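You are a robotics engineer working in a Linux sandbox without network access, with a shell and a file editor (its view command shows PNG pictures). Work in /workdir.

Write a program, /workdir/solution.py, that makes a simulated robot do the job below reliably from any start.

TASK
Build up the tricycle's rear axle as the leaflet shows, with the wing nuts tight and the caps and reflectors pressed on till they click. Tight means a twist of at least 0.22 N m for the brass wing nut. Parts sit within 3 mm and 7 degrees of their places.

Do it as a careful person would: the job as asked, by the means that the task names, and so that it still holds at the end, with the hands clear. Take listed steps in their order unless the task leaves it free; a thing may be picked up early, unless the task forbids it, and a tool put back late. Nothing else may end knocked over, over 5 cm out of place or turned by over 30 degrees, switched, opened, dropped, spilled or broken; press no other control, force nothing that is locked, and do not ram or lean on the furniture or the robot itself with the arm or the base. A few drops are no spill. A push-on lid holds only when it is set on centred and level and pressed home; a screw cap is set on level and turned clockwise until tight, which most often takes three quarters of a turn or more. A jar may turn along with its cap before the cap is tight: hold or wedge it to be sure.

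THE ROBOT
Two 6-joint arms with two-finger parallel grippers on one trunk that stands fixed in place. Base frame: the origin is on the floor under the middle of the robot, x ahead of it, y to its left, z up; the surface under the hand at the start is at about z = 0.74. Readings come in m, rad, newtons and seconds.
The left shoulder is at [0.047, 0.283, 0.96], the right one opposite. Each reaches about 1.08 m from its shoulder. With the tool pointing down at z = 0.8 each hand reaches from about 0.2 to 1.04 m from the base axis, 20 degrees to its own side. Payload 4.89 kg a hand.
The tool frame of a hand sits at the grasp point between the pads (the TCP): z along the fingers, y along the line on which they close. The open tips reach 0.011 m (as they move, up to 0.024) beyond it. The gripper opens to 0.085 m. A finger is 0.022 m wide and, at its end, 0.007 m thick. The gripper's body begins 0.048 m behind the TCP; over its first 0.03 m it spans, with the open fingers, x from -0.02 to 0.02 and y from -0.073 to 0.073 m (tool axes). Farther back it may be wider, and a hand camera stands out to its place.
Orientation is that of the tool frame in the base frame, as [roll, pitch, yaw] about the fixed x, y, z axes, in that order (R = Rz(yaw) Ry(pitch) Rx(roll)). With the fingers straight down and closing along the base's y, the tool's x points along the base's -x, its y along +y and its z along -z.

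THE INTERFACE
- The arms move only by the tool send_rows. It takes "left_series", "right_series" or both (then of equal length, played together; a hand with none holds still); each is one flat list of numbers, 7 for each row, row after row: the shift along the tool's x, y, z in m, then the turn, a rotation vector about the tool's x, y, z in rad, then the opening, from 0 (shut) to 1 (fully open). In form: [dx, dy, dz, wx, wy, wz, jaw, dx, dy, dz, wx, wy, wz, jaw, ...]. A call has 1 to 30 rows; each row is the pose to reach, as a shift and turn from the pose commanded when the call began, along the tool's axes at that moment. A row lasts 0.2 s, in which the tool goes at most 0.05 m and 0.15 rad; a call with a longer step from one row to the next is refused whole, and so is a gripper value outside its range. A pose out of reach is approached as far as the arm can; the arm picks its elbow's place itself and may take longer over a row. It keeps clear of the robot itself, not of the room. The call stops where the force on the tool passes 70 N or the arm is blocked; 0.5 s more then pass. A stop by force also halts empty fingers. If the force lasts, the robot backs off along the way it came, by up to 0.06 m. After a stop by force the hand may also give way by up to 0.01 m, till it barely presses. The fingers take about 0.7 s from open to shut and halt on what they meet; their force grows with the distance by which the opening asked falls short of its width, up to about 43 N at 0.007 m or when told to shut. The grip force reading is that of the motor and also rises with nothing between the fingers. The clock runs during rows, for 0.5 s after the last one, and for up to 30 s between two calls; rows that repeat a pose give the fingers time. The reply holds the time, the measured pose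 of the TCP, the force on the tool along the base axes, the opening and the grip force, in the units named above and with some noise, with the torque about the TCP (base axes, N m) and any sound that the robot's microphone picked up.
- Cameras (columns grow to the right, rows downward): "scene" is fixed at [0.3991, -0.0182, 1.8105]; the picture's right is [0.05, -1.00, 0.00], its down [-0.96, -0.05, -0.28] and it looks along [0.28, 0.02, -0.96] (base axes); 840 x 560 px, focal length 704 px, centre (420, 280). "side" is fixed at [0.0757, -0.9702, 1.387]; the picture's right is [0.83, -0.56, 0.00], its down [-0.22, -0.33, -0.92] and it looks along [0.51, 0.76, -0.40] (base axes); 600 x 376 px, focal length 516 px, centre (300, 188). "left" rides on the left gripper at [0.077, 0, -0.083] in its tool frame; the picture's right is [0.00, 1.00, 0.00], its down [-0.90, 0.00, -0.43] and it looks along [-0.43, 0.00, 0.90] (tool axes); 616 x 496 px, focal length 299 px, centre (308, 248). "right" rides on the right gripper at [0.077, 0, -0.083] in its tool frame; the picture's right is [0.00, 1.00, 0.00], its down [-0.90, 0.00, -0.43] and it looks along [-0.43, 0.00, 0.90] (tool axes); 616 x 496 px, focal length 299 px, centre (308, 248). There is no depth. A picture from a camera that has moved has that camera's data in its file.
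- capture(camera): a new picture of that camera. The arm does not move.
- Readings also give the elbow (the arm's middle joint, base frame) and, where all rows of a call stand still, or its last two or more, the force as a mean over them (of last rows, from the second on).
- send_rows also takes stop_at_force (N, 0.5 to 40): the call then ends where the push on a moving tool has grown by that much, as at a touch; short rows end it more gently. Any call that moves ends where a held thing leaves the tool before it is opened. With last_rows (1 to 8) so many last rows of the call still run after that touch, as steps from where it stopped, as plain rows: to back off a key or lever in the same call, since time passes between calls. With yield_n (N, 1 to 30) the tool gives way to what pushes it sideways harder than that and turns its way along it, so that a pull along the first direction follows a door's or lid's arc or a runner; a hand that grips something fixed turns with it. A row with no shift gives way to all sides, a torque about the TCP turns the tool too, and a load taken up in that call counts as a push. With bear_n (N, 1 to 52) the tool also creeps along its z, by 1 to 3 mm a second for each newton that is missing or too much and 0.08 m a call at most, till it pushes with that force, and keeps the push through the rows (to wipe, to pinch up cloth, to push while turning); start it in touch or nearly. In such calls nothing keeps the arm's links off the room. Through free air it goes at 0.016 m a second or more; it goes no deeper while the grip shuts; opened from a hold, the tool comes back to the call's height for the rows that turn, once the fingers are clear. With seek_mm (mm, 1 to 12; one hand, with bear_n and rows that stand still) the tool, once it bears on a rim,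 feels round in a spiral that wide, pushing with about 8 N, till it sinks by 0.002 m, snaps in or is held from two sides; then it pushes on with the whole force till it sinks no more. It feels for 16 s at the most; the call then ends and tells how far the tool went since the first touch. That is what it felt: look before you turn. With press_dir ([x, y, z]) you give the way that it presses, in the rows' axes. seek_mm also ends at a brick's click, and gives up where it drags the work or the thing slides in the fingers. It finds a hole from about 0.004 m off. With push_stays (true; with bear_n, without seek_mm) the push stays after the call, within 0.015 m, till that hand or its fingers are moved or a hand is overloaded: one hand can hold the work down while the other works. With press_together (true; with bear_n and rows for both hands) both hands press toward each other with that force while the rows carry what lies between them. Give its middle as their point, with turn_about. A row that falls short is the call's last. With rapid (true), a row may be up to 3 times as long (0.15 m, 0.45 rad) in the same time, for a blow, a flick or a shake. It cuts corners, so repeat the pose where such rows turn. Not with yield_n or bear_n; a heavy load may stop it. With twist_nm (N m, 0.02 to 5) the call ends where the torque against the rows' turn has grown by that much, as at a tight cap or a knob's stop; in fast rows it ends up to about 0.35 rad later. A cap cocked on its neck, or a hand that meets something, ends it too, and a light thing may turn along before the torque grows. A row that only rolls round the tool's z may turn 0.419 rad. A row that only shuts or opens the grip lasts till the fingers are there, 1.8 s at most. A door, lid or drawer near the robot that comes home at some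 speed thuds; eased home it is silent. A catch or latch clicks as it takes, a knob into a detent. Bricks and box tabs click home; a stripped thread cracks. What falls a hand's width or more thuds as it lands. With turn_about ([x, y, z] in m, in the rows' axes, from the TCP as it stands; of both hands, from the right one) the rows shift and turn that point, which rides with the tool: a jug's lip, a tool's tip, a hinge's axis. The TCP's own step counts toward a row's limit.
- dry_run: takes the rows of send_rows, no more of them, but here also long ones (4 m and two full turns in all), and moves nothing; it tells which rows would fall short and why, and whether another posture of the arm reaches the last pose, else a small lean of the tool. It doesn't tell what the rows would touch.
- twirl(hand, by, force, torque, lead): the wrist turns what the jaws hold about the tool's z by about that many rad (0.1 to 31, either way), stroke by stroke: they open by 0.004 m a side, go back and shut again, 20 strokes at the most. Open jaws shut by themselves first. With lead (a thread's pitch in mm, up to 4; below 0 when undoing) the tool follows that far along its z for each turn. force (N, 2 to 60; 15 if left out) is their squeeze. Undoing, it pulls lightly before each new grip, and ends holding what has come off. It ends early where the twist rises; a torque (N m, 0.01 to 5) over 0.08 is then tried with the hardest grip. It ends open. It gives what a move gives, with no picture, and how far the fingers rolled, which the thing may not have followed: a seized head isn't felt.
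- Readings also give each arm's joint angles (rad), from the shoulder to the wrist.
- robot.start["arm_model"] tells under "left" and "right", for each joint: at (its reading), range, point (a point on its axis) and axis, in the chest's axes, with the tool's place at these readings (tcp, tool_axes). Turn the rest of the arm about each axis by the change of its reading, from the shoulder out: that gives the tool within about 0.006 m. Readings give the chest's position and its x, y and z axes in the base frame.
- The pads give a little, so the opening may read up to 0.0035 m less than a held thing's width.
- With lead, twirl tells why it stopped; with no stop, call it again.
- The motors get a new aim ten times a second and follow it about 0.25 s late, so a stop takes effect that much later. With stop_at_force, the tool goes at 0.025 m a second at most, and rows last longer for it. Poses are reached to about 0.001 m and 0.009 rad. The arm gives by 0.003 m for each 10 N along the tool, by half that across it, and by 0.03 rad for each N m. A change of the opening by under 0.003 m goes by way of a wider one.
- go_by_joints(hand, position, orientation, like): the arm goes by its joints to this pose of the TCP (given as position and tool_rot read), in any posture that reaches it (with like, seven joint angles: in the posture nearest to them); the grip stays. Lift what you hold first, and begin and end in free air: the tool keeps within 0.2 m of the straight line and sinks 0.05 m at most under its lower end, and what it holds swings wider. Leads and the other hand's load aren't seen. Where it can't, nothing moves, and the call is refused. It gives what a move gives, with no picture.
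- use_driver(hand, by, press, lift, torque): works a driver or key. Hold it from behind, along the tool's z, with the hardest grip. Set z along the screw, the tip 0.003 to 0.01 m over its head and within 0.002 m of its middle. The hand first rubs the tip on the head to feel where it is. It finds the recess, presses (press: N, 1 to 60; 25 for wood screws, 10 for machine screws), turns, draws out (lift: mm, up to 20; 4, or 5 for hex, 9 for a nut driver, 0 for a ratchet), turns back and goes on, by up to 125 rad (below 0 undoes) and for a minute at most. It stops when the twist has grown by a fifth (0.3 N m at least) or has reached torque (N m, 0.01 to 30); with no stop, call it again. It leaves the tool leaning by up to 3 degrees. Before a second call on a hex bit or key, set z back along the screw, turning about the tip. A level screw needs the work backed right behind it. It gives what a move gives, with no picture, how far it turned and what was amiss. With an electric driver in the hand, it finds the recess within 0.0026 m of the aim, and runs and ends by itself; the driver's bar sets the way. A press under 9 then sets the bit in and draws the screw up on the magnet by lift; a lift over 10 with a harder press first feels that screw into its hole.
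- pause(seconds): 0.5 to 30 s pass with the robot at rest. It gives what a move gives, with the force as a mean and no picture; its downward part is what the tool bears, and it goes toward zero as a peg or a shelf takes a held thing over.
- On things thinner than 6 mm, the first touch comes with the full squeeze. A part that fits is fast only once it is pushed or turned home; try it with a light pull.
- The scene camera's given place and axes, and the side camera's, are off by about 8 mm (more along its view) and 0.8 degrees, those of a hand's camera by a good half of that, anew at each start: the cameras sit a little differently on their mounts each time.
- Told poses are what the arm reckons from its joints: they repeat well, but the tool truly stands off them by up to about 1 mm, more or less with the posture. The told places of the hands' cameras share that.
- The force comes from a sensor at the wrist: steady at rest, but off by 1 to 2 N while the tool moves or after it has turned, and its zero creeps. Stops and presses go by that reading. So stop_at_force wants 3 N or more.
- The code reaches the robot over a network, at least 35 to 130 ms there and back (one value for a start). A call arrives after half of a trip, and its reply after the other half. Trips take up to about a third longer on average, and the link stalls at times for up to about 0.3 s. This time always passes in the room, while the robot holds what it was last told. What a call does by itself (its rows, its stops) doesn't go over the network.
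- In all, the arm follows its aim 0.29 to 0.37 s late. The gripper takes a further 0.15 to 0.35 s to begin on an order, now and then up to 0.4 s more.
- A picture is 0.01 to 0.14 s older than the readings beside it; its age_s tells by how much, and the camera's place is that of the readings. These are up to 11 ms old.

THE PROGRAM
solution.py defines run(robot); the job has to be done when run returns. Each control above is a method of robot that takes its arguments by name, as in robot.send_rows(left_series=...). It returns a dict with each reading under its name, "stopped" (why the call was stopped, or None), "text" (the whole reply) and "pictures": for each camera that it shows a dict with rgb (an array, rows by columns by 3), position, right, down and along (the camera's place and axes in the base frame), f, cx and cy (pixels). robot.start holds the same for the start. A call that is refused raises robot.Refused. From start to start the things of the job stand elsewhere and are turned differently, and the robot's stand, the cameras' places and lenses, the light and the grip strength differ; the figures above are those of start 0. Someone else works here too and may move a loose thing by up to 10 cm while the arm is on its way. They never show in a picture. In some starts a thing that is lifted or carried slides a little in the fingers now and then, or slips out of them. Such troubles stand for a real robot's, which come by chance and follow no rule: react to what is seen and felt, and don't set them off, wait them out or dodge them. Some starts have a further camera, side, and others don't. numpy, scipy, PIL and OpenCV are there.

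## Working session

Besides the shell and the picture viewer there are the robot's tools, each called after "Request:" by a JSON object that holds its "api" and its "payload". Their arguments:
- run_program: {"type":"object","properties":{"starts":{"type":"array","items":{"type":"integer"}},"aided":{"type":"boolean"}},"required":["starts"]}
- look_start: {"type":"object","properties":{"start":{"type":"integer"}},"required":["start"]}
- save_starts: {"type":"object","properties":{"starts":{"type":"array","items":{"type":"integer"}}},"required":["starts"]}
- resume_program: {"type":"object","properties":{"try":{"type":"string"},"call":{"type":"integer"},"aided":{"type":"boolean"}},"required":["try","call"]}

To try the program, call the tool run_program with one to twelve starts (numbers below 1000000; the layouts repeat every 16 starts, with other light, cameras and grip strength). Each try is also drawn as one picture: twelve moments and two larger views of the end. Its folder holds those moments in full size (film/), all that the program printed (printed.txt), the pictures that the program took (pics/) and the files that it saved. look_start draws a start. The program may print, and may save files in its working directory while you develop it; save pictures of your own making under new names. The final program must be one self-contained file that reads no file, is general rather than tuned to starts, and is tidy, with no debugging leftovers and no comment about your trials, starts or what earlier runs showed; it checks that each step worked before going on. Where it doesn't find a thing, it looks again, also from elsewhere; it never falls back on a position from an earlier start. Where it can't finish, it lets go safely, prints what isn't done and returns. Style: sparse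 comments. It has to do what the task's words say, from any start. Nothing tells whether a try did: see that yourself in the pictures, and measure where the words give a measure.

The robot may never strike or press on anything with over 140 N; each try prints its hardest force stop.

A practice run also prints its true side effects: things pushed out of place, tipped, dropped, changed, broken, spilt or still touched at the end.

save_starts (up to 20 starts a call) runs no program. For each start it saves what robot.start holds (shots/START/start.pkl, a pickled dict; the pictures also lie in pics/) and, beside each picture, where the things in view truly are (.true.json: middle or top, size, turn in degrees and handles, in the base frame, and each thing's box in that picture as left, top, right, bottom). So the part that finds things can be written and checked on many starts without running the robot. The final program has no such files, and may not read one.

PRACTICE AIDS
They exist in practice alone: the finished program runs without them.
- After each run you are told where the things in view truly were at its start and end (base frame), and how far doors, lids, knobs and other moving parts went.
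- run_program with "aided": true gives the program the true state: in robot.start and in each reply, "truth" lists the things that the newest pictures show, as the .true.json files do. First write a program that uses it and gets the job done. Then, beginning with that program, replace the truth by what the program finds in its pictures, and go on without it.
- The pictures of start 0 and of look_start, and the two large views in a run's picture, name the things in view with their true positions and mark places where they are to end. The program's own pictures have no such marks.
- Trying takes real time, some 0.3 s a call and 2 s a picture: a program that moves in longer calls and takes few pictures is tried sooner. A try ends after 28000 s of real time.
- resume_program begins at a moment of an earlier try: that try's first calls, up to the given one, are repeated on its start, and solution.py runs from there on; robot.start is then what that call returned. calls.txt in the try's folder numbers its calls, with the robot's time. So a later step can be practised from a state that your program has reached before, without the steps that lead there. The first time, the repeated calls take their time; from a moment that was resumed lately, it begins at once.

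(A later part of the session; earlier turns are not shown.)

```bash
cd /workdir && cat dev/rec.py dev/fault.py dev/cfg.py dev/lg.py dev/ed.py dev/sh.py dev/tr.py; ls dev; ls runs/018_start100; du -sh runs; df -h /workdir | tail -1
```

```text
import pickle, time, json, inspect, sys
np.set_printoptions(precision=1, suppress=True, linewidth=200)
_look, _shots, _jobs, _log = Hand.look, [], [], open('log.txt', 'w')
def _say(pl):
    a, b = pl.start @ pl.grip, pl.end @ pl.grip
    return f"{pl.cost:.1f} {pl.hand.name} w{pl.width*1e3:.0f} off {(~pl.grip).p*1e3} tilt {angle(a.z,-Z):.0f}>{angle(b.z,-Z):.0f} turn {np.degrees(norm(log(a.R.T@b.R))):.0f} to {pl.end.p*1e3}"
def note(*a):
    t = max([h.reply['t'] for h in _jobs[0].hands] + [0])
    _log.write(f'{t:6.1f} ' + ' '.join(_say(x) if isinstance(x, Plan) else f'{x:.4g}' if isinstance(x, (float, np.floating)) else str(x)[:200] for x in a) + '\n'); _log.flush()
_print = print
def print(*a):
    _print(*a); note('PRINT', *a)
_init = Job.__init__
def _job_init(self, robot):
    _init(self, robot); _jobs.append(self)
    cap = robot.capture
    class R:
        def __getattr__(s, k): return getattr(robot, k)
        def capture(s, **kw):
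            r = cap(**kw); self.truth = r.get('truth'); return r
    self.robot = R()
Job.__init__ = _job_init
def _saving_look(self, *a, **k):
    v = _look(self, *a, **k)
    f = sys._getframe(1); who = []; part = pose = None
    while f and len(who) < 4:
        who.append(f.f_code.co_name)
        if part is None: part = f.f_locals.get('part') or f.f_locals.get('nut')
        if pose is None and f.f_code.co_name == 'sight': pose = tuple(f.f_locals['pose'])
        f = f.f_back
    job = _jobs[0]
    _shots.append(dict(n=len(_shots), hand=self.name, who=who, part=job.parts.index(part) if part in job.parts else None, expect=pose, p=self.pose.p, R=self.pose.R, gap=self.gap, frame=self.frame, seat=self.seat, gain=self.gain,
                       poses=[q.pose and tuple(q.pose) for q in job.parts], truth=job.truth, t=self.reply['t'], tag=''))
    pickle.dump(_shots, open('shots.pkl', 'wb'))
    return v
Hand.look = _saving_look
_cal = Hand.calibrate
def _calibrate(self):
    r = _cal(self); note('frame', self.name, self.frame * 1e3, self.seat * 1e3); return r
Hand.calibrate = _calibrate
_play = Hand.play
def _traced_play(self, *a, **k):
    try:
        return _play(self, *a, **k)
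    finally:
        _trace.write(f"{self.reply['t']:6.1f} {self.name} {sys._getframe(1).f_code.co_name}<{sys._getframe(2).f_code.co_name} {self.pose.p*1e3} F{self.force} T{self.torque*100} gap {self.gap*1e3:.1f} {' '.join(l for l in self.reply['text'].split(chr(10)) if l.startswith('heard'))} {self.stopped or ''}\n"); _trace.flush()
_trace = open('trace.txt', 'w')
Hand.play = _traced_play

import os
_start = int(os.getcwd().split('start')[1]); _rng = np.random.default_rng(_start); _dropped = {}
_persist, _pick, _tighten = Job.persist, Job.pick, Job.tighten
def _only(self, step, part):
    if self.parts.index(part) not in DO and step.__name__ == 'mount': return
    try:
        _persist(self, step, part)
    except (GiveUp, Retry) as e:
        print('FAILED', part.name, e); self.put_back(); part.skip = True
        if not part.pose: part.pose = Pose(mm(0, 2000, 0), DOWN)
Job.persist = _only
Job.tighten = lambda self, nut: self.parts.index(nut) in DO and not hasattr(nut, 'skip') and _tighten(self, nut)
def _dropping(self, part, plan):
    _pick(self, part, plan)
    i = self.parts.index(part)
    if _dropped.get(i, 0) < DROP.count(i) and not part.sits(plan.start):
        _dropped[i] = _dropped.get(i, 0) + 1; h = plan.hand
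        way = unit((part.home.p - plan.start.p) * [1, 1, 0]) * _rng.uniform(0, .04) + np.r_[_rng.normal(0, .005, 2), _rng.uniform(0, .03)]
        h.move(h.within_reach(h.aim.shifted(way))); note('DROP', part.name)
        h.load, load = None, h.load
        h.set_opening(plan.width + .012); h.move(h.within_reach(h.aim.shifted(.05 * Z)), .045); h.load = load
        h.set_opening(0)
Job.pick = _dropping
if _start % 16 in (4, 6, 8, 10): DO, DROP = [0, 12, 13, 14], [0, 0, 12, 13]
else: DO, DROP = range(12), [0, 1, 2, 3, 4, 5, 6, 7, 8, 10, 11]
import sys,glob,re
# condensed logs: lg.py RUN [all]
for d in sorted(glob.glob(f'/workdir/runs/{sys.argv[1]}*')):
    L=open(d+'/log.txt').read().split('\n'); print('==',d[14:],L[-2][:7]); hot=0
    for l in L:
        w=l.split()
        if len(w)<2: continue
        if w[1]=='PRINT': hot=int(sys.argv[2]) if len(sys.argv)>2 else 0
        show=w[1]=='PRINT' or hot>0 or (len(sys.argv)>3 and re.search(sys.argv[3],l))
        hot-=w[1]!='PRINT'
        if show: print(re.sub(r'\[ ','[',re.sub(' +',' ',l))[:150])
def sub(f,a,b,n=1):
    s=open(f).read(); assert s.count(a)>=1,(f,a); open(f,'w').write(s.replace(a,b) if n==0 else s.replace(a,b,n))
def between(f,a,b,new):
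    s=open(f).read(); i=s.index(a); j=s.index(b,i) if b else len(s); open(f,'w').write(s[:i]+new+s[j:])
exec(open('/workdir/dev/lib.py').read())
# sh.py RUN scale t1 t2 ... : pictures nearest these times
S=load_run('runs/'+sys.argv[1]); k=float(sys.argv[2]); T=[]
for t in map(float,sys.argv[3:]):
    s=min(S,key=lambda s:abs(s['t']-t)); im=cv2.resize(np.ascontiguousarray(picture(s['file'])['rgb']),None,fx=k,fy=k,interpolation=cv2.INTER_AREA); cv2.putText(im,f"{s['t']}",(2,12),0,.4,(255,255,0)); T.append(im)
show(T,min(len(T),int(1600/(616*k))))
exec(open('/workdir/dev/lib.py').read())
# tr.py RUN name t0 t1 : truth of a thing at each look
r=sys.argv[1]; S=load_run('runs/'+r); O=trueO(int(r.split('start')[1])); last=None
for s in S:
    if float(sys.argv[3])<=s['t']<=float(sys.argv[4]):
        L=[f"{np.round((np.array(t['centre'])-O)*1e3).astype(int)} yaw {t['yaw']:.0f} tilt {t['tilt']}" for t in s['truth'] or [] if sys.argv[2] in t['name']]
        if L!=last: print(s['t'],s['hand'],s['who'][1:3],L)
        last=L
b2.py
b3.py
ba.py
base.py
c1.py
cfg.py
cs.py
e1.py
e10.py
e2.py
e3.py
e4.py
e5.py
e6.py
e7.py
e8.py
e9.py
ed.py
f1.py
fault.py
g1.py
g2.py
he6.npy
he8.npy
ih.py
k1.py
l1.py
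lg.py
lib.py
m1.py
m2.py
mc.py
mont.py
n1.py
n2.py
n3.py
only.py
ov.py
ov2.py
p1.py
p2.py
p3.py
p4.py
p5.py
p6.py
rec.py
s1.py
sh.py
sk.py
t1.py
tr.py
calls.txt
film
film.png
log.txt
pics
printed.txt
shots.pkl
solution.py
trace.txt
1.8G	runs
/dev/vda        252G  3.2G   78G   4% /
```

```bash
cd /workdir && python dev/lg.py 018_start100 6 | cut -c1-220
```

```text
== 018_start100  528.0 
 85.6 PRINT left wing nut: the right hand was stopped: stopped in row 1 (right hand): the force on the tool passed its limit at 70 N (the readings are
 91.7 lowered [-0.6 -0.6 14.8] True
 110.8 inspect left wing nut [-58.8 -128.7 11.2] [-49.8 -100.3 -0.1] 0 0.8178 0.8056
 110.8 plan right spacer 4.3 left w17 off [-4. 0. 20.7] tilt 0>0 turn 0 to [-3. -97. 100.]
 127.4 sight right spacer [0.1 -0.1 0. ] 0.76
 132.1 gripped [0.6 0. -0.5] 0.0164 [-0.2 -0. 0.6]
 135.8 DROP right spacer
 140.3 PRINT right spacer: the part has slipped in the left hand
 153.4 inspect right spacer [-157. -40. 17.2] [-114.4 -49.6 8.3] 90 0.8795 0.8147
 153.4 plan right spacer 1.2 right w24 off [0. 0. 23.9] tilt 15>15 turn 3 to [-157. -40. 17.2]
 165.7 sight right spacer [0.4 0.8 0. ] 0.77
 171.1 gripped [0.2 -0.4 1.1] 0.0239 [-0.1 0.3 0.1]
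 174.5 DROP right spacer
 179.0 PRINT right spacer: the part has slipped in the right hand
 198.7 inspect right spacer [-114.4 -49.6 8.5] [-84.8 -50.4 8.7] 90 0.8928 0.7978
 198.7 plan right spacer 1.2 right w24 off [0. 0. 23.9] tilt 15>15 turn 0 to [-157. -40. 17.2]
 213.5 sight right spacer [0.3 0.1 0. ] 0.88
 220.1 gripped [0.1 -0.3 0.2] 0.0239 [0. 0.4 -0.2]
 228.3 lowered [0.4 0.1 0.2] True
 232.0 sight right spacer [-0.4 -0.8 0. ] 0.86
 278.2 PRINT right spacer: it does not slide home
 293.5 inspect right spacer [-157. -40.7 17.2] [-156.1 -40.5 14.9] 90 0.003488 0.2113
 293.5 spot 0.73 [-128. 216. 12.]
 304.5 inspect right spacer [-128. 216. 12.] [-140.4 264.1 -2.2] 90 0 0.8988
 304.5 PRINT FAILED right spacer the right spacer lies where the fingers cannot get at it
 304.5 plan left tread 3.5 left w56 off [0. 0. 16.9] tilt 0>0 turn 0 to [-3. 0. 121.]
 309.3 sight left tread [0.4 -0.1 0. ] 0.81
 314.8 gripped [0.4 -0.5 -0.2] 0.0561 [0.1 0.2 0.1]
 318.2 DROP left tread
 322.9 PRINT left tread: the part has slipped in the left hand
 339.4 inspect left tread [-140. 325. 24.] [-88.7 299.8 9.6] 11.65 0.9296 0.8481
 339.4 PRINT FAILED left tread the left tread lies where the fingers cannot get at it
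 339.4 PRINT FAILED left wing nut the left wing nut lies where the fingers cannot get at it
 339.4 plan right wing nut 8.8 right w41 off [-0.8 -0. 25.7] tilt 84>9 turn 94 to [-125.4 -322.4 12. ]
 350.6 sight right wing nut [-3. -1.7 0. ] 0.77
 360.0 gripped [0.3 -0.1 -0.2] 0.0412 [-0.3 -0.2 0.2]
 370.9 lowered [0.4 0.4 2.7] True
 374.1 sight right wing nut [0.3 -0.6 0. ] 0.75
 374.1 plan right wing nut 4.7 left w17 off [0. 0. 27.] tilt 0>0 turn 1 to [-3. -58. 124.]
 528.0 PRINT The rear axle is built up.
```

```bash
cd /workdir && sed -n 1,20p runs/018_start100/log.txt | cut -c1-220; awk '$1>60 && $1<100' runs/018_start100/trace.txt | cut -c1-330; cat dev/lib.py
```

```text
   0.0 bench [850. 145. 740.  -0.] 0.7216
  18.7 frame left [849.7 138.5 740.2  -1.3] [-7.2  2.  -1.4 -5.9  5.1 -4.3]
  36.7 frame right [851.2 138.6 741.    2.6] [-1.   2.  -0.8  3.1  2.4 -0.2]
  36.7 spot 0.73 [-208. -304.   12.]
  47.2 inspect left wing nut [-208. -304.   12.] [-204.4 -300.2   12.9] 121.1 0.9113 0.7207
  47.2 spot 0.52 [ -60. -140.   12.]
  60.7 inspect right wing nut [ -60. -140.   12.] [ -58.1 -128.4   -0.1] 0 0.8354 0.8029
  60.7 plan left wing nut 6.7 right w41 off [11.3 -0.  26.7] tilt 30>30 turn 0 to [ -30. -252.    0.]
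  75.6 sight left wing nut [-0.1  0.3  0. ] 0.8
  81.3 gripped [-0.  -0.3  0.5] 0.0412 [ 0.8 -0.3  2.6]
  84.5 DROP left wing nut
  85.6 PRINT left wing nut: the right hand was stopped: stopped in row 1 (right hand): the force on the tool passed its limit at 70 N (the readings are from after the stop); the commanded pose is now the measured 
  91.7 lowered [-0.6 -0.6 14.8] True
 110.8 inspect left wing nut [ -58.8 -128.7   11.2] [ -49.8 -100.3   -0.1] 0 0.8178 0.8056
 110.8 plan right spacer 4.3 left w17 off [-4.   0.  20.7] tilt 0>0 turn 0 to [ -3. -97. 100.]
 127.4 sight right spacer [ 0.1 -0.1  0. ] 0.76
 132.1 gripped [ 0.6  0.  -0.5] 0.0164 [-0.2 -0.   0.6]
 135.8 DROP right spacer
 140.3 PRINT right spacer: the part has slipped in the left hand
 153.4 inspect right spacer [-157.   -40.    17.2] [-114.4  -49.6    8.3] 90 0.8795 0.8147
  60.7 right travel<views_of [ -59.9 -198.3  135.6] F[ 1.  -0.6  2.4] T[-9. 14. 10.] gap 85.3  
  75.6 right travel<pick [ -79.2 -127.5   58.7] F[ 0.7 -1.5  0.1] T[19.   4.9 10. ] gap 50.4  
  76.9 right move<pick [ -75.9 -127.1   52.8] F[ 0.3 -1.8  0.3] T[23.   1.9 13. ] gap 50.4  
  79.6 right push<pick [ -61.8 -128.2   29. ] F[ 0.2  0.1 -0.3] T[-3.  0.  0.] gap 50.4  
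  81.3 right set_opening<pick [ -61.9 -128.2   29.2] F[ 0.8 -0.3  2.6] T[3. 6. 1.] gap 41.2  
  83.2 right push<pick [ -62.3 -128.3   57.9] F[ 0.3  0.1 -0.7] T[-2.  0. -4.] gap 41.2  
  84.5 right move<_dropping [ -53.9 -105.1   57.4] F[-20.3 -41.6  -1.7] T[171.8 -76.5 106. ] gap 41.2  
  85.6 right set_opening<_dropping [ -53.  -106.5   56. ] F[-2.9 -5.7  1.4] T[ 34.  -14.1  22. ] gap 46.0  stopped in row 1 (right hand): the force on the tool passed its limit at 70 N (the readings are from after the stop); the commanded pose is now the measured one
  87.3 right set_opening<put_back [ -53.2 -106.6   55.4] F[ 0.4 -0.2 -0.1] T[1. 4. 1.] gap 0.0  
  89.6 right travel<lower [ -62.4 -128.    59.2] F[-0.4 -0.3  0. ] T[ 4. -6. -1.] gap 0.0  
  91.7 right push<lower [ -62.2 -128.1   44. ] F[-0.2  0.   0.2] T[-3. -3.  0.] gap 0.0  stopped in row 7 (right hand): the force on the tool changed by as much as was asked; the commanded pose now lies on the row's line, as far along as the tool got
  93.4 right set_opening<let_go [ -62.2 -128.    44.1] F[ 0.1  0.2 -0.1] T[-3.  1.  0.] gap 49.6  
  95.1 right move<let_go [ -79.2 -127.1   74.6] F[ 0.3  0.4 -0.3] T[-4.  2. -3.] gap 49.6  
  98.3 right travel<views_of [ -77.6 -139.1  100.6] F[0.7 0.5 1.5] T[-10.9  21.    2. ] gap 85.3  
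import glob, pickle, json, time, sys, os
for _f in sorted(glob.glob('/workdir/src/*.py')): exec(compile(open(_f).read(), _f, 'exec'))
note=lambda *a: None
np.set_printoptions(precision=2, suppress=True, linewidth=170)
def trueO(s):
    for t in json.load(open(f'/workdir/shots/{s%16}/pics/000_scene.true.json'))['things']:
        if 'reflector' in t['name']: return np.array([t['centre'][0]+.158,t['centre'][1]+.27,.74])
def show(T,cols,f='/workdir/v/a.png'):
    T=T+[T[0]*0]*(-len(T)%cols)
    cv2.imwrite(f,np.vstack([np.hstack(T[i:i+cols]) for i in range(0,len(T),cols)])[...,::-1])
def load_run(d):
    shots = pickle.load(open(d + '/shots.pkl', 'rb'))
    files = [f for f in sorted(glob.glob(d + '/pics/*.png')) if not os.path.basename(f).startswith('000') and ('left' in f or 'right' in f)]
    assert len(files) == len(shots), (len(files), len(shots))
    for s, f in zip(shots, files): s['file'] = f
    return shots
def picture(f):
    j = json.load(open(f[:-4] + '.json')); j['rgb'] = cv2.imread(f)[..., ::-1]
    return j
def view_of(s, frame=None, seat=None):
    return View(picture(s['file']), s['frame'] if frame is None else frame, s['seat'] if seat is None else seat, s['gain'])
SECOND = [(-204,-14),(-30,-228),(-15,-420),(-130,-150),(-59,-130),(-78,-166),(-40,-267),(175,-259),(-12,-180),(-185,-427),(-215,-380),(-197,-451),(26,-430),(-76,-185),(-94,-146),(-41,-220)]
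FIRST = [(21,-188),(19,-155),(178,-261),(-81,-145),(-214,-304),(54,-209),(-97,-214),(-178,-434),(-70,-428),(-151,-231),(154,-280),(18,-425),(-111,-442),(-48,-126),(-63,-198),(-143,-327)]
def crop(im,uv,r,out=200,interp=cv2.INTER_LINEAR):
    s=out/(2*r); return cv2.warpAffine(np.ascontiguousarray(im),np.array([[s,0,-(uv[0]-r)*s],[0,s,-(uv[1]-r)*s]]),(out,out),flags=interp)
_view_of=view_of
def view_of(s,frame=None,seat=None):
    v=_view_of(s,frame,seat); P=Pose(s['p'],s['R'])
    if frame is not None:
        P=~Pose(frame[:3],exp(Z*frame[3]))@Pose(s['frame'][:3],exp(Z*s['frame'][3]))@P
    v.no_finger=v.mask([f for pts in (PAD,np.vstack([PAD[PAD[:,2]<-0.012],KNUCKLE])) for f in np.split(P(fingers(pts,s['gap'])),2)],.001)
    return v
def overlay(v,shape,P,out=200,mask=False,grow=1.4):
    c=P(shape.middle); uv=v.project(c); r=grow*shape.radius*v.f/norm(c-v.o)
    im=v.raw
    if mask:
        a,b=colour_map(v,shape.colour); im=np.dstack([a,a,1-b])*255
    t=crop(im.astype(np.uint8),uv,r,out)
    for piece in shape.pieces:
        h=cv2.convexHull((((v.project(P(piece))-uv+r)*out/(2*r))*16).astype(np.int32)); cv2.polylines(t,[h],True,(0,255,255) if not mask else (255,0,0),1,cv2.LINE_AA,4)
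    return t
class Fake:
    def __init__(s,k): s.start=pickle.load(open(f'/workdir/shots/{k%16}/start.pkl','rb'))
def fake_hands(k,obst,O=None):
    r=Fake(k); return [Hand(r,r.start,n,s,np.r_[trueO(k) if O is None else O,0],obst) for n,s in (('left',1),('right',-1))]
def say(pl):
    if not pl: return 'NONE'
    a,b=pl.start@pl.grip,pl.end@pl.grip
    return f"{pl.cost:.1f} {pl.hand.name} w{pl.width*1e3:.0f} slant {np.degrees(np.arctan2(-pl.grip.R[2,0],-pl.grip.R[2,2])):.0f} off {(~pl.grip).p*1e3} z {a.z} {b.z if angle(a.z,b.z)>1 else ''} turn {np.degrees(norm(log(a.R.T@b.R))):.0f} spare {pl.hand.spare_reach(a)*1e3:.0f} {pl.hand.spare_reach(b)*1e3:.0f}"
def near_views(S,i,n,where='store',P=leaflet(),sep=18,cone=30):
    C=[]; tgt=getattr(P[i],where)
    for s in S:
        q=s['poses'][i]
        if q is None or norm(q[0]-tgt.p)>.001 or (s['part']==i and s['who'][2]=='fit' and where=='store'): continue
        H=Pose(s['p'],s['R']); c=(~H)(tgt.p)-CAMERA
        if angle(c,np.array([-.2,0,1]))<cone: C.append((norm(c),s['n'],s,unit(H(CAMERA)-tgt.p)))
    used=[];out=[]
    for d,_,s,w in sorted(C):
        if len(used)<n and all(angle(w,u)>sep for u in used): used.append(w); out.append(s)
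    return out
KEY={'spacer':'spacer','washer':'washer','wheel':'wheel','linch pin':'pin','cap':'cap','tread':'tread','wing nut':'nut','reflector':'reflector'}
def cases(name=''):
    """(run, part index, close-up shots, true centre, true tilt, all shots)"""
    P=leaflet(); out=[]
    for d in sorted(glob.glob('/workdir/runs/016_*')):
        k=int(d[-2:]); S=load_run(d); O=trueO(k)
        for i in sorted({s['part'] for s in S if s['who'][0]=='run' and s['part'] is not None}):
            if name not in P[i].shape.name: continue
            C=[s for s in S if s['who'][0]=='run' and s['part']==i]
            c=[(np.array(t['centre'])-O,t['tilt']) for s in C for t in s['truth'] if KEY[P[i].shape.name] in t['name']]
            c=[x for x in c if x[0][2]>-.01 and not any(j!=i and q.shape is P[i].shape and norm(q.store.p-x[0])<.013 for j,q in enumerate(P))]
            if c: out.append((k,i,C,*c[0],S))
    return out
```

```bash
cd /workdir && for r in 102 110; do echo == $r; tail -8 runs/018_start$r/log.txt | cut -c1-200; tail -3 runs/018_start$r/trace.txt | cut -c1-200; tail -5 runs/018_start$r/printed.txt; tail -3 runs/018_start$r/calls.txt | cut -c1-200; ls runs/018_start$r/pics | wc -l; done; for r in runs/018_*; do echo $r $(ls $r/pics/*.png | wc -l) $(wc -l < $r/calls.txt) $(stat -c %y $r/log.txt); done
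```

```text
== 102
 169.2 gripped [-0.2  0.3  0.4] 0.056 [0.2 0.  0.2]
 172.7 DROP left tread
 177.6 PRINT left tread: the part has slipped in the left hand
 195.0 inspect left tread [-140.  325.   24.] [-120.8  299.3   24.3] 0 0.9402 0.8194
 195.0 spot 0.7 [-120.  272.   12.]
 208.9 inspect left tread [-120.  272.   12.] [-120.8  299.4   23.8] 0 0.9576 0.7932
 270.2 spot 0.77 [-120.  320.   12.]
 288.0 inspect left tread [-120.  320.   12.] [-121.1  299.    23.4] 0 0.943 0.7752
 329.0 right travel<views_of [-237.  -127.2  216.2] F[ 0.7 -2.3  0.6] T[38. 11. 11.] gap 85.2  
 334.7 right travel<views_of [  13.  -227.6  216.4] F[-0.  -1.9  0.8] T[35.  4. 12.] gap 85.2  
 341.1 right travel<views_of [ -85.1 -392.3  214.4] F[ 0.5 -3.8  2.5] T[61. 10. -4.] gap 85.2  
right spacer: the part has slipped in the right hand
FAILED right spacer the right spacer lies where the fingers cannot get at it
left tread: the part has slipped in the left hand
152 334.7 s capture
153 341.1 s send_rows
154 341.1 s capture
124
== 110
 331.6 inspect left washer [72. 44. 12.] [87.8  9.1 12.9] 90 0.3427 0.5193
 368.9 spot 0.45 [ -96. -404.   12.]
 379.4 inspect left washer [ -96. -404.   12.] [ -89.8 -399.    -0.9] 50.37 0.02659 0.5351
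 379.4 spot 0.35 [ -88. -320.   12.]
 390.0 inspect left washer [ -88. -320.   12.] [ -86.  -326.    15.5] 45.17 0.5372 0.2569
 393.4 spot 0.16 [88. 40. 12.]
 410.3 inspect left washer [88. 40. 12.] [96.  18.5 -5.8] 47.87 0.4472 0.8534
 410.3 spot 0.14 [40. 88. 12.]
 410.3 left travel<views_of [ 48.8  18.1 199.9] F[-2.5 -1.5 -1.1] T[ 23. -30.   0.] gap 85.1  
 413.4 left travel<views_of [ 44.8  90.8 205.4] F[-1.9 -1.6 -1.2] T[ 24. -20.   0.] gap 85.1  
 417.4 left travel<views_of [-30.6 210.  144.6] F[0.4 0.3 0.2] T[-4.  7. -1.] gap 85.1  
right spacer: the part has slipped in the right hand
left spacer: the part has slipped in the left hand
left washer: the part has slipped in the left hand
204 413.5 s capture
205 417.4 s send_rows
206 417.5 s capture
148
runs/018_start100 52 227 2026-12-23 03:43:53.958989146 +0000
runs/018_start101 99 391 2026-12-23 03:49:57.514052986 +0000
runs/018_start102 62 154 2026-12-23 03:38:54.974976535 +0000
runs/018_start104 96 362 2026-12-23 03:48:52.107001721 +0000
runs/018_start106 117 459 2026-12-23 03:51:54.251009404 +0000
runs/018_start107 157 561 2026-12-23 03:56:22.886732346 +0000
runs/018_start110 74 206 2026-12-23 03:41:48.082983837 +0000
runs/018_start96 137 528 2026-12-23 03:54:59.243713810 +0000
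runs/018_start97 159 567 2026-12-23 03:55:27.555177790 +0000
runs/018_start99 167 575 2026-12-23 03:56:29.475656778 +0000
```

```bash
cd /workdir && dmesg 2>/dev/null | grep -i -E "oom|killed" | tail -5; cat /sys/fs/cgroup/memory.events 2>/dev/null; ulimit -a | grep -i -E "mem|cpu"; for r in 96 97; do python dev/lg.py 018_start$r 3 | grep -v -E " (sight|gripped) " | cut -c1-130; done
```

```text
max locked memory           (kbytes, -l) 8192
max memory size             (kbytes, -m) unlimited
cpu time                   (seconds, -t) unlimited
virtual memory              (kbytes, -v) unlimited
== 018_start96 1147.9 
 99.9 PRINT right spacer: the part has slipped in the right hand
 112.9 inspect right spacer [-157. -40. 17.2] [-84.3 -47.4 8.4] 90 0.8233 0.7008
 112.9 plan right spacer 1.2 right w24 off [0. 0. 23.9] tilt 15>15 turn 3 to [-157. -40. 17.2]
 188.7 PRINT left spacer: the part has slipped in the left hand
 202.3 inspect left spacer [-157. 40. 17.2] [-156.6 39.5 14.5] 90 0.002594 0.1906
 202.3 spot 0.93 [-76. 36. 12.]
 217.0 inspect left spacer [-76. 36. 12.] [-74.4 38.4 8.3] 90 0.8524 0.7162
 291.9 PRINT left washer: the part has slipped in the left hand
 306.4 inspect left washer [-157. 90. 22.5] [-156.4 90.7 21.3] 90 0.05931 0.1955
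 306.4 spot 0.45 [60. 96. 12.]
 317.6 inspect left washer [60. 96. 12.] [67. 96.3 14.3] 90 0.7325 0.7375
 317.6 PRINT FAILED left washer the left washer lies where the fingers cannot get at it
 317.6 plan right washer 0.2 right w28 off [-0. 0. 19.1] tilt 15>15 turn 0 to [-3. -110.5 100. ]
 342.5 PRINT right washer: the part has slipped in the right hand
 356.5 inspect right washer [-157. -90. 22.5] [-148.5 -93.5 28.4] 90 0.8972 0.7124
 356.5 plan right washer 0.2 right w28 off [-0. 0. 19.1] tilt 15>15 turn 1 to [-3. -110.5 100. ]
 408.7 PRINT right wheel: the part has slipped in the right hand
 427.8 inspect right wheel [50. -350. 80.] [48.4 -349.6 79. ] 90 0.9056 0.6916
 427.8 plan right wheel 0.0 right w22 off [-0. 0. 75.] tilt 0>0 turn 0 to [-3. -131. 100.]
 453.9 PRINT right wheel: the part has slipped in the right hand
 467.6 inspect right wheel [48.4 -349.6 79. ] [10.3 -228.1 19. ] 0 0.9695 0.6192
 467.6 plan right wheel 5.8 right w24 off [14.3 0. 29.6] tilt 45>45 turn 118 to [-3. -131. 100.]
 527.1 PRINT left wheel: the part has slipped in the left hand
 540.4 inspect left wheel [50. 350. 80.] [-17.5 171.9 17.6] 0 0.9718 0.5861
 540.4 plan left wheel 5.8 left w24 off [-14.3 0. 29.6] tilt 45>45 turn 137 to [-3. 131. 100.]
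 588.6 PRINT left wheel: it does not slide home
 607.3 lowered [-0.7 0.6 0.3] True
 626.7 inspect left wheel [-17.8 173.3 19. ] [-14.8 171.7 18.3] 0 0.9753 0.5231
 631.2 inspect left wheel [-17.8 173.3 19. ] [-14.7 171.6 18.8] 0 0.9743 0.5305
 666.7 PRINT left wheel: it does not slide home
 680.0 lowered [-0.1 -1. 6. ] True
 700.0 inspect left wheel [-14.8 171. 19. ] [-19.5 171.4 18.5] 0 0.9778 0.5467
 705.0 inspect left wheel [-14.8 171. 19. ] [-19.6 171.3 18.6] 0 0.9775 0.5601
 773.1 PRINT left washer: the part has slipped in the left hand
 788.0 inspect left washer [-157. 130. 22.5] [-161.2 131. 21.2] 90 0.0797 0.2225
 788.0 spot 0.58 [0. -136. 12.]
 802.3 inspect left washer [0. -136. 12.] [9.8 -143.2 6.9] 0 0.6307 0.4669
 832.2 PRINT FAILED left washer the left washer lies where the fingers cannot get at it
 832.2 plan right washer 0.6 right w28 off [-0. 0. 19.1] tilt 15>15 turn 0 to [-3. -151.3 100. ]
 860.2 PRINT right washer: the part has slipped in the right hand
 875.6 inspect right washer [-157. -130. 22.5] [-161. -130.2 20.2] 90 0.07135 0.2828
 875.6 spot 0.72 [-4. -148. 12.]
 888.0 inspect right washer [-4. -148. 12.] [13.2 -143.4 4.9] 90 0.6415 0.5191
 893.3 PRINT FAILED right washer the right washer lies where the fingers cannot get at it
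 893.3 plan right linch pin 2.9 right w9 off [2.5 0. 31. ] tilt 15>15 turn 0 to [-3. -158. 106.5]
 916.9 PRINT right linch pin: the part has slipped in the right hand
 931.3 inspect right linch pin [-100. -375. 32.] [-52. -382.5 3.3] 90 0.8552 0.5457
 936.1 inspect right linch pin [-100. -375. 32.] [-52. -382.7 3.3] 90 0.8442 0.5477
 948.9 inspect right linch pin [-100. -375. 32.] [-52.1 -382.6 3.4] 90 0.8441 0.5751
1036.8 PRINT left cap: the part has slipped in the left hand
1050.7 inspect left cap [-157. 179.5 21.5] [-155.7 177.1 21.5] 90 0.6902 0.6362
1050.7 plan left cap 0.7 left w26 off [1.5 0. 19.2] tilt 0>0 turn 7 to [-3. 173. 100.]
1107.4 PRINT right cap: the part has slipped in the right hand
1121.7 inspect right cap [-157. -179.5 21.5] [-154.3 -168. 19.4] 0 0.03443 0.1825
1128.2 spot 0.74 [72. -184. 12.]
1143.6 inspect right cap [72. -184. 12.] [69.1 -184.1 13. ] 90 0.7528 0.6989
1143.6 PRINT FAILED right cap the right cap lies where the fingers cannot get at it
1147.9 PRINT The rear axle is built up.
== 018_start97 1169.9 
 108.6 PRINT right spacer: the part has slipped in the right hand
 121.2 inspect right spacer [-157. -40. 17.2] [-100.8 -53.3 7.9] 90 0.8406 0.6664
 121.2 plan right spacer 2.6 right w24 off [0. 0. 23.9] tilt 15>0 turn 20 to [-157. -40. 17.2]
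 195.1 PRINT left spacer: the part has slipped in the left hand
 207.2 inspect left spacer [-157. 40. 17.2] [-157.1 40.1 14. ] 90 0.0115 0.2391
 207.2 spot 0.72 [-124. -220. 12.]
 222.2 inspect left spacer [-124. -220. 12.] [-127. -216.7 4.4] 0 7.599e-05 0.133
 271.1 PRINT FAILED left spacer the left spacer lies where the fingers cannot get at it
 271.1 plan left washer 0.2 left w28 off [-0. 0. 19.1] tilt 15>15 turn 0 to [-3. 110.5 100. ]
 293.5 PRINT left washer: the part has slipped in the left hand
 307.2 inspect left washer [-157. 90. 22.5] [-148.7 115.1 13.3] 15.18 0.9027 0.8439
 307.2 plan left washer 7.7 left w28 off [8. 0. 20.1] tilt 30>45 turn 170 to [-3. 110.5 100. ]
 369.0 PRINT right washer: the part has slipped in the right hand
 383.3 inspect right washer [-157. -90. 22.5] [-149.1 -64.9 9.8] 0 0.885 0.7179
 383.3 plan right washer 11.1 right w28 off [-10. 0. 23.3] tilt 60>30 turn 91 to [-3. -110.5 100. ]
 406.4 PRINT right washer: the part has slipped in the right hand
 419.6 inspect right washer [-149.1 -64.9 9.3] [-145. -62.7 7.9] 0 0.0002965 0.1181
 419.6 spot 0.44 [-20. -124. 12.]
 435.6 inspect right washer [-20. -124. 12.] [14. -134.6 1.1] 0 0.744 0.7278
 435.6 PRINT FAILED right washer the right washer lies where the fingers cannot get at it
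 435.6 plan right wheel 0.0 right w22 off [-0. 0. 75.] tilt 0>0 turn 0 to [-3. -131. 100.]
 457.6 PRINT right wheel: the part has slipped in the right hand
 476.6 inspect right wheel [50. -350. 80.] [48.7 -423.7 30.3] 17.95 0.9802 0.5525
 487.1 inspect right wheel [50. -350. 80.] [48.9 -423.5 30.2] 17.08 0.9788 0.56
 492.1 inspect right wheel [50. -350. 80.] [48.8 -423.5 30.5] 16.98 0.9764 0.5709
 529.2 PRINT right wheel: it does not slide home
 541.1 lowered [-1.6 -0.1 0.4] True
 553.9 inspect right wheel [47.7 -424.4 29.2] [49. -425. 31.] 16.98 0.976 0.5401
 558.6 inspect right wheel [47.7 -424.4 29.2] [48.8 -424.9 31.1] 16.98 0.9753 0.5597
 634.3 PRINT left wheel: the part has slipped in the left hand
 647.7 inspect left wheel [50. 350. 80.] [44.9 277. 30.7] 16.6 0.9714 0.7102
 647.7 plan left wheel 5.5 left w24 off [14.3 0. 29.6] tilt 30>45 turn 166 to [-3. 131. 100.]
 704.4 PRINT left washer: the part has slipped in the left hand
 718.2 inspect left washer [-157. 130. 22.5] [-160.6 134.1 20.6] 90 0.1039 0.361
 840.5 PRINT FAILED left washer the left washer is nowhere to be seen
 840.5 plan right washer 0.6 right w28 off [-0. 0. 19.1] tilt 15>15 turn 0 to [-3. -151.3 100. ]
 860.0 PRINT right washer: the part has slipped in the right hand
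 873.8 inspect right washer [-157. -130. 22.5] [-120.1 -97.1 4.8] 25.72 0.6938 0.7218
 873.8 plan right washer 7.2 right w28 off [8. 0. 21.1] tilt 19>45 turn 110 to [-3. -151.3 100. ]
 929.3 PRINT right linch pin: the part has slipped in the right hand
 942.1 inspect right linch pin [-100. -375. 32.] [-67.2 -356.5 8. ] 104.6 0.8081 0.5828
 942.1 PRINT FAILED right linch pin the right linch pin lies where the fingers cannot get at it
 942.1 plan left linch pin 3.9 left w9 off [2.5 0. 31. ] tilt 15>15 turn 0 to [-3. 158. 106.5]
 993.4 PRINT left cap: the part has slipped in the left hand
1006.7 inspect left cap [-157. 179.5 21.5] [-136.6 169.8 23. ] 77.92 0.7746 0.6154
1006.7 plan left cap 2.4 left w26 off [1.4 0. 18.9] tilt 4>15 turn 76 to [-3. 173. 100.]
1011.8 PRINT left cap: it is not where it was
1021.1 inspect left cap [-136.6 169.8 22.4] [-134.5 171.1 21.7] 90 0.7701 0.7237
1021.1 plan left cap 0.8 left w26 off [1.4 0. 18.9] tilt 21>21 turn 3 to [-3. 173. 100.]
1088.3 PRINT right cap: the part has slipped in the right hand
1102.1 inspect right cap [-157. -179.5 21.5] [-94.9 -182.7 14.3] 0 0.7584 0.4464
1106.0 inspect right cap [-157. -179.5 21.5] [-96.2 -181.8 14.8] 37.09 0.7849 0.5019
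1116.8 inspect right cap [-157. -179.5 21.5] [-95.8 -181.8 14.9] 0 0.7432 0.4437
1125.8 PRINT right cap: it is not where it was
1136.6 inspect right cap [-96.2 -181.8 15.4] [-95.6 -183.9 12.8] 90 0.8569 0.7184
1136.6 plan right cap 0.6 right w26 off [1.4 0. 18.9] tilt 15>15 turn 1 to [-3. -173. 100.]
1169.9 PRINT The rear axle is built up.
```

```bash
cd /workdir && f(){ awk -v a=$2 -v b=$3 '$1>=a && $1<=b' runs/018_start$1/log.txt runs/018_start$1/trace.txt | sort -s -n -k1,1 | sed -E 's/ +/ /g; s/stopped in row ([0-9]+).*/STOP/' | cut -c1-150; }; f 100 228 282; python dev/tr.py 018_start100 spacer 200 310; echo; f 96 540 590; echo; f 96 705 750
```

```text
 228.3 lowered [0.4 0.1 0.2] True
 228.3 right push<lower [-162.6 -39.9 40.7] F[ 0.6 -0. 0.8] T[-2. 8. 1.] gap 23.9 STOP
 230.2 right set_opening<let_go [-162.5 -39.9 40.7] F[ 0.2 -0.1 0.2] T[0. 5. 1.] gap 33.6 
 232.0 sight right spacer [-0.4 -0.8 0. ] 0.86
 232.0 plan right spacer 4.3 left w17 off [-4. 0. 20.7] tilt 0>0 turn 0 to [ -3. -97. 100.]
 232.0 right move<let_go [-171.9 -40.1 74.1] F[ 0.3 -0.1 -0.6] T[ 1. -1. -1.] gap 33.6 
 236.6 right travel<park [-260.7 -490. 279.6] F[-0.1 0.4 2. ] T[-9. 4. 1.] gap 33.6 
 241.7 sight right spacer [-0.4 -0.5 0. ] 0.78
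 241.7 left travel<pick [-154.3 -44.6 72.9] F[-0.5 -0.3 -0.2] T[ 4. -6. -2.] gap 26.0 
 243.0 left move<pick [-155.4 -44.8 66.1] F[-0.2 -0.4 0.1] T[ 5. -1. -2.] gap 26.0 
 245.7 left push<pick [-154.9 -44.9 38.3] F[ 0. -0.6 -0.3] T[10. 0. 0.] gap 26.0 
 247.4 gripped [1.2 0.2 0.5] 0.0164 [-3. -0. 1.]
 247.4 left set_opening<pick [-156.2 -45.1 38.4] F[-3. -0. 1.] T[-0. 8. -1.] gap 16.4 
 249.5 left push<pick [-155.8 -45.1 68.1] F[-0.3 -0.5 -0.6] T[ 7. -4. 0.] gap 16.4 
 252.8 sight right spacer [-0. 0. 0.4] 0.78
 252.8 left travel<offer [ -11.4 -197.9 122.2] F[-0.3 -0.2 -0.2] T[ 3. -6. 1.] gap 16.4 
 253.8 left move<offer [ -9.7 -197. 121.1] F[-0.3 -0.4 -0.7] T[ 6. -4. 0.] gap 16.4 
 256.4 rim [ -6.3 -89.6 0.3]
 256.4 left push<offer [ -9.5 -190.5 121.5] F[ 0.8 -1.3 -0.4] T[ 3. 9. -1.] gap 16.4 STOP
 273.8 left press<offer [ -8.5 -190.3 121.8] F[ 2.5 -8.7 2. ] T[-12. -2. -10.] gap 16.4 
 274.9 sought [ -5.3 -89.6 -0.8]
 274.9 left press<offer [ -8.4 -190.5 120.4] F[ 0.4 -0.8 0.4] T[-0. 6. -1.] gap 16.4 
 275.9 slid 89.66 [-0.1 -1.4 -0.1] True
 275.9 left push<slide [ -8.4 -190.5 121.6] F[-0.1 -1.4 -0.1] T[-1. -5. -1.] gap 16.4 STOP
 277.0 slid 89.56 [ 0.1 -1.6 0.5] True
 277.0 left push<slide [ -8.7 -190.4 120.9] F[ 0.1 -1.6 0.5] T[-1. -2. -1.] gap 16.4 STOP
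 278.2 slid 89.57 [-0.2 -1.7 -0.5] True
 278.2 PRINT right spacer: it does not slide home
 278.2 left push<slide [ -9.1 -190.3 120.8] F[-0.2 -1.7 -0.5] T[ 1. 0. -1.] gap 16.4 STOP
 279.3 left set_opening<put_back [ -9.1 -190.4 120.7] F[-0.2 -3.1 -1.6] T[-4. 2. 0.] gap 16.4 
 280.8 left push<put_back [ -10.5 -200.1 120.3] F[-0.3 -0.1 0.4] T[ 2. -4. -1.] gap 16.4 
213.5 right ['pick', '_dropping'] ['[-157   40   17] yaw 0 tilt 90', '[-85 -51   9] yaw -179 tilt 90']
232.0 right ['set_down', 'mount'] ['[-157   40   17] yaw 0 tilt 90', '[-157  -41   17] yaw -180 tilt 90']
252.8 left ['offer', 'fit'] ['[-157   40   17] yaw 0 tilt 90', '[ -11 -194  102] yaw -179 tilt 90']
287.3 left ['inspect', 'find'] ['[-157   40   17] yaw 0 tilt 90', '[ -11 -193    9] yaw -178 tilt 90']

 540.4 inspect left wheel [ 50. 350. 80.] [-17.5 171.9 17.6] 0 0.9718 0.5861
 540.4 plan left wheel 5.8 left w24 off [-14.3 0. 29.6] tilt 45>45 turn 137 to [ -3. 131. 100.]
 540.4 left travel<views_of [ 76.7 365. 226.9] F[ 2.6 -1.4 -1.8] T[ 15.9 43. -14. ] gap 84.7 
 552.7 sight left wheel [0.5 0.8 0. ] 0.61
 552.7 left travel<pick [-49.6 188. 75.4] F[-2.4 -1.1 4.3] T[34. 14.1 21. ] gap 33.3 
 554.1 left move<pick [-44.5 186.6 69.8] F[-2.3 -1.3 3.6] T[31. 8.1 22. ] gap 33.3 
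 556.9 left push<pick [-27. 177.6 50.6] F[-0.7 -0.4 0.7] T[ 7. -1. 6.] gap 33.3 
 558.5 gripped [-0.4 -0.2 -0.2] 0.0224 [-0.5 0.4 0.6]
 558.5 left set_opening<pick [-27.1 177.5 49.8] F[-0.5 0.4 0.6] T[5. 1. 3.] gap 22.4 
 560.7 left push<pick [-27.2 177.7 80.4] F[ 0.6 -0.5 -3.4] T[6. 6. 1.] gap 22.4 
 570.9 sight left wheel [-0. 0.2 0. ] 0.32
 570.9 left travel<offer [ -3.5 239. 111.4] F[ 5.4 -0.7 -7.7] T[-38.1 52.9 -57. ] gap 21.1 
 572.2 left move<offer [ -3. 229.6 111.5] F[ 5.6 -0.5 -8.6] T[-47.1 54.9 -58. ] gap 21.1 
 574.6 rim [ 0.7 63.5 0.5]
 574.6 left push<offer [ -2.3 225.3 111.7] F[-0.1 1.3 -2.9] T[ 7. 2. -3.] gap 21.1 STOP
 583.9 left press<offer [ -2.3 213.7 115. ] F[-0. 2.1 -3.3] T[3. 0. 1.] gap 21.1 STOP
 584.9 sought [ 0.5 51.9 3.5]
 584.9 left press<offer [ -2.3 213.7 114.9] F[ 0.9 -1.6 -3.4] T[-3. -0. 3.] gap 21.1 
 586.1 slid 51.97 [ 0.4 0.4 -4. ] True
 586.1 left push<slide [ -2.3 213.7 115. ] F[ 0.4 0.4 -4. ] T[10. 4. -5.] gap 21.1 STOP
 587.3 slid 51.89 [-0.7 1.6 -4.7] True
 587.3 left push<slide [ -2.2 213.6 115. ] F[-0.7 1.6 -4.7] T[ 8. -3. 2.] gap 21.1 STOP
 588.6 slid 51.76 [-0.1 1.8 -4.3] True
 588.6 PRINT left wheel: it does not slide home
 588.6 left push<slide [ -2.2 213.5 114.9] F[-0.1 1.8 -4.3] T[10. 1. -4.] gap 21.1 STOP
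 589.8 left set_opening<put_back [ -2.2 213.5 114.9] F[-0.3 1.5 -4.4] T[ 7. 3. -4.] gap 21.1 

 705.0 inspect left wheel [-14.8 171. 19. ] [-19.6 171.3 18.6] 0 0.9775 0.5601
 705.0 left travel<views_of [-153.2 -68.9 224.6] F[-1.4 1.7 0.3] T[-20. -11. -19.] gap 85.3 
 713.5 inspect left wheel [-14.8 171. 19. ] [-19.5 171.3 18.5] 0 0.9726 0.5759
 713.5 plan left wheel 5.8 left w24 off [14.3 0. 29.6] tilt 45>45 turn 134 to [ -3. 131. 100.]
 713.5 left travel<views_of [-14.7 491.9 146. ] F[ 2. -2.2 0.6] T[ 23. 13. -29.] gap 85.3 
 720.0 sight left wheel [0.1 0.3 0. ] 0.52
 720.0 left travel<pick [-52.4 184.6 74.4] F[ 0.4 -0.5 -0.3] T[2. 2. 2.] gap 32.6 
 721.4 left move<pick [-47.8 184. 69.2] F[ 0.4 -0.1 -0.2] T[-1. 2. -1.] gap 32.6 
 724.2 left push<pick [-29.2 176.3 49.4] F[ 0. 0. -0.1] T[ 0. -1. 1.] gap 32.6 
 725.8 gripped [ 0.2 0.5 -0.6] 0.0228 [ 0.3 -0.7 0.1]
 725.8 left set_opening<pick [-29.3 176.2 49.4] F[ 0.3 -0.7 0.1] T[3. 4. 0.] gap 22.8 
 728.0 left push<pick [-29.4 175.7 79.2] F[-0.1 -0.7 -2.9] T[8. 4. 4.] gap 22.8 
 734.5 sight left wheel [-0. -0.2 -0.8] 0.52
 734.5 left travel<offer [ -3.1 238.2 110.2] F[-4. -0.6 0.9] T[ 64.1 -41.9 37. ] gap 22.8 
 735.9 left move<offer [ -2.9 229.9 110.7] F[-3.9 -0.2 1. ] T[ 63.1 -39.9 35. ] gap 22.8 
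 738.9 left push<offer [ -2.8 219.7 110.9] F[-1.7 0.6 0. ] T[ 1. -1. -3.] gap 22.8 
 741.0 slid 40.63 [-0.2 -0.3 -2.8] True
 741.0 left push<slide [ -3.1 202.1 110.8] F[-0.2 -0.3 -2.8] T[ 4. -7. 6.] gap 22.8 STOP
 743.0 slid 21.39 [ 0.2 -0.6 -0.4] True
 743.0 left push<slide [ -2.9 182.9 111.1] F[ 0.2 -0.6 -0.4] T[-2. -0. -1.] gap 22.8 STOP
 745.2 slid -1.49 [-0.1 0.8 -0.4] False
 745.2 left push<slide [ -2.9 160. 111.1] F[-0.1 0.8 -0.4] T[ 5. -1. 1.] gap 22.8 
 746.9 left set_opening<let_go [ -3. 160. 111.1] F[ 0.2 -0.1 -0.1] T[-1. 3. -1.] gap 33.7 
 748.6 sight left wheel [ 0.2 -1.5 0. ] 0.62
 748.6 plan left washer 0.6 left w28 off [-0. 0. 19.1] tilt 15>15 turn 0 to [ -3. 151.3 100. ]
 748.6 left move<let_go [ -2.9 184.3 135.2] F[ 0.6 -0.9 0. ] T[ 8. 5. -6.] gap 33.7 
```

```bash
cd /workdir && awk '$1>=222 && $1<=272' runs/018_start97/log.txt | sed -E 's/ +/ /g' | cut -c1-130; for r in 99 101 107; do python dev/lg.py 018_start$r 0 inspect | grep -B1 -E "FAILED|not |missed|met" | grep -v '^--' | cut -c1-130; done; cat dev/mc.py dev/p6.py
```

```text
 222.2 inspect left spacer [-124. -220. 12.] [-127. -216.7 4.4] 0 7.599e-05 0.133
 222.2 spot 0.59 [ -32. -284. 12.]
 232.5 inspect left spacer [ -32. -284. 12.] [ -29.3 -290.7 3.5] 0 0 0.06788
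 232.5 spot 0.55 [ 4. -288. 12.]
 244.8 inspect left spacer [ 4. -288. 12.] [ 11. -292.5 9.9] 90 0 0.1326
 244.8 spot 0.47 [-152. 264. 12.]
 260.2 inspect left spacer [-152. 264. 12.] [-151.8 279.7 17.1] 100.8 0.6662 0.5299
 265.4 inspect left spacer [-152. 264. 12.] [-151.6 286. 15.2] 73.25 0.6087 0.4698
 271.1 inspect left spacer [-152. 264. 12.] [-149.8 286.8 14.3] 112.2 0.4753 0.4971
 271.1 PRINT FAILED left spacer the left spacer lies where the fingers cannot get at it
 271.1 plan left washer 0.2 left w28 off [-0. 0. 19.1] tilt 15>15 turn 0 to [ -3. 110.5 100. ]
 482.4 inspect right washer [24. -160. 12.] [55.6 -144.1 0.3] 0 0.8961 0.8428
 482.4 PRINT FAILED right washer the right washer lies where the fingers cannot get at it
 516.3 inspect right wheel [50. -350. 80.] [12.5 -234.9 22. ] 9.62 0.9685 0.6079
 553.2 PRINT right wheel: it does not slide home
 580.6 inspect right wheel [13.6 -237.6 23.1] [7. -222.8 61.6] 50.74 0.962 0.726
 607.8 PRINT right wheel: it does not slide home
 699.7 inspect left wheel [-156. 68. 12.] [-187.4 120.9 -92.9] 0 7.09e-05 0.07363
 809.6 PRINT FAILED left wheel the left wheel is nowhere to be seen
 857.0 inspect left washer [72. 128. 12.] [69.3 128.5 13.8] 90 0.7799 0.7478
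 857.0 PRINT FAILED left washer the left washer lies where the fingers cannot get at it
 975.1 inspect right washer [60. -136. 12.] [71.3 -128. 13.4] 90 0.805 0.7881
 975.1 PRINT FAILED right washer the right washer lies where the fingers cannot get at it
1010.0 inspect right linch pin [-100. -375. 32.] [-98.1 -334.7 12.3] 90 0.8057 0.5809
1010.0 PRINT FAILED right linch pin the right linch pin lies where the fingers cannot get at it
1093.1 inspect left cap [76. 176. 12.] [63.8 185.2 12.9] 90 0.7806 0.7027
1093.1 PRINT FAILED left cap the left cap lies where the fingers cannot get at it
1143.1 inspect right cap [-157. -179.5 21.5] [-101.2 -91.1 12.8] 90 0.7451 0.4618
1150.7 PRINT right cap: it is not where it was
 381.4 inspect right washer [0. -92. 12.] [8.4 -90.8 14.3] 90 0.8192 0.7792
 381.4 PRINT FAILED right washer the right washer lies where the fingers cannot get at it
 561.0 inspect left washer [-28. 120. 12.] [-43. 136. 13.9] 90 0.8775 0.6959
 561.0 PRINT FAILED left washer the left washer lies where the fingers cannot get at it
 674.9 inspect right linch pin [-100. -375. 32.] [-100.8 -341.1 11.6] 90 0.7387 0.6291
 674.9 PRINT FAILED right linch pin the right linch pin lies where the fingers cannot get at it
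 810.5 inspect right cap [-157. -179.5 21.5] [-79.6 -147. 8.2] 0 0.7772 0.7495
 810.5 PRINT FAILED right cap the right cap lies where the fingers cannot get at it
 460.4 inspect left washer [64. 100. 12.] [71.2 100.1 13.7] 90 0.8113 0.7463
 460.4 PRINT FAILED left washer the left washer lies where the fingers cannot get at it
 726.8 inspect left wheel [-40. 76. 128.] [-55.7 90.2 253.3] 90 0.893 0.1991
 784.7 PRINT FAILED left wheel the left wheel is nowhere to be seen
 832.9 inspect left washer [64. 132. 12.] [67.7 132.8 13.5] 90 0.7967 0.8411
 832.9 PRINT FAILED left washer the left washer lies where the fingers cannot get at it
exec(open('/workdir/dev/lib.py').read())
TILTS={'spacer':(90,90,0),'washer':(0,0,90),'wheel':(0,9),'linch pin':(90,),'cap':(0,0,180,90),'tread':(0,),'wing nut':(0,0,120),'reflector':(0,90,180)}
def sample(rng,part,B):
    sh=part.shape
    while 1:
        c=(part.store.p if part.store else mm(*(FIRST+SECOND)[rng.integers(32)],0))+np.r_[rng.uniform(-.1,.1,2)*(1.6 if sh is WHEEL else 1),0]
        tilt=rng.choice(TILTS[sh.name]); R=turn(Z,rng.uniform(0,360))@turn(X,tilt)
        lv=[b[1,2] for b in B if (b[0,:2]<c[:2]).all() and (c[:2]<b[1,:2]).all() and b[1,2]<.03]
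        if not lv: continue
        P=resting(sh,np.r_[c[:2],max(lv)],R); H=[b for b in B if b[1,2]>max(lv)+.0005]
        pts=np.vstack([sh.points,sh.points*.5+sh.middle*.5]); ok=lambda P:distance(P(pts),H).min()>0
        if not ok(P): continue
        if tilt==90 and sh is not PIN and rng.random()<.4:
            for _ in range(60):
                Q=P.shifted(.001*cross(P.z,Z))
                if not ok(Q) or distance(Q(sh.points),B).min()>.0005 or Q.p[0]<-.22: break
                P=Q
        return P,tilt
def routes(J,part,pl,end):
    h=pl.hand; g=pl.start@pl.grip; h.load=None; J.held=None; part.pose=pl.start
    h.aim=Pose(mm(-260,h.side*490,280),tool(-h.side*60,10))
    if not h.route(h.within_reach(g.shifted(-STAND_OFF*g.z)),pl.width+SLACK): return '!in'
    J.held=part; h.load=(~pl.grip)(np.vstack(part.shape.cells)); h.aim=h.within_reach(g.shifted(LIFT*Z))
    r=h.route(h.within_reach(end),pl.width); J.held=None; h.load=None
    if not r: return '!carry'
    part.pose=pl.end; g=pl.end@pl.grip; h.aim=h.within_reach(g.shifted(-STAND_OFF*g.z))
    return '' if h.route(Pose(mm(-260,h.side*490,280),tool(-h.side*60,10)),pl.width+SLACK) else '!out'
def solve(J,H,part,P):
    out=''
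    for step in range(3):
        B=J.obstacles(part); pl=plan_fit(H,part,P,B)
        if pl: return out+f'F{pl.cost:.0f}'+routes(J,part,pl,(pl.end@pl.grip).shifted(part.home.z*(part.run+.014)))
        pl=plan_regrip(H,part,P,B); t='R'
        if not pl: pl=plan_detour(H,part,P,B,SPOTS,B); t='D'
        if not pl: break
        out+=f'{t}{pl.cost:.0f}'+routes(J,part,pl,(pl.end@pl.grip).shifted(LIFT*Z)); P=squared_up(part.shape,pl.end,30) if t=='R' else pl.end
    return out+'NONE'
if __name__=='__main__':
  rng=np.random.default_rng(1)
  for i in map(int,sys.argv[2:]):
    R={}; t=time.time()
    for n in range(int(sys.argv[1])):
        k=int(rng.integers(16)); J=Job(None); H=fake_hands(k,J.obstacles); part=J.parts[i]
        for p in J.parts[:i]: p.pose=p.home
        P,tilt=sample(rng,part,J.obstacles(part)); r=solve(J,H,part,P)
        R.setdefault(int(tilt),[]).append(r+(f"@{k}:{P.p[0]*1e3:.0f},{P.p[1]*1e3:.0f}" if 'N' in r or '!' in r else ''))
    print(part.name,f'{time.time()-t:.0f}s',*[f"\n  {a}: {' '.join(b)}" for a,b in R.items()],flush=True)
exec(open('/workdir/dev/lib.py').read())
for k in map(int,sys.argv[1:]):
    J=Job(None); H=fake_hands(k,J.obstacles)
    for p in J.parts:
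        if p.store:
            t=time.time(); pl=plan_fit(H,p,p.pose,J.obstacles(p)); print(k,p.name,f'{time.time()-t:.1f}s',say(pl))
        p.pose=p.home
```

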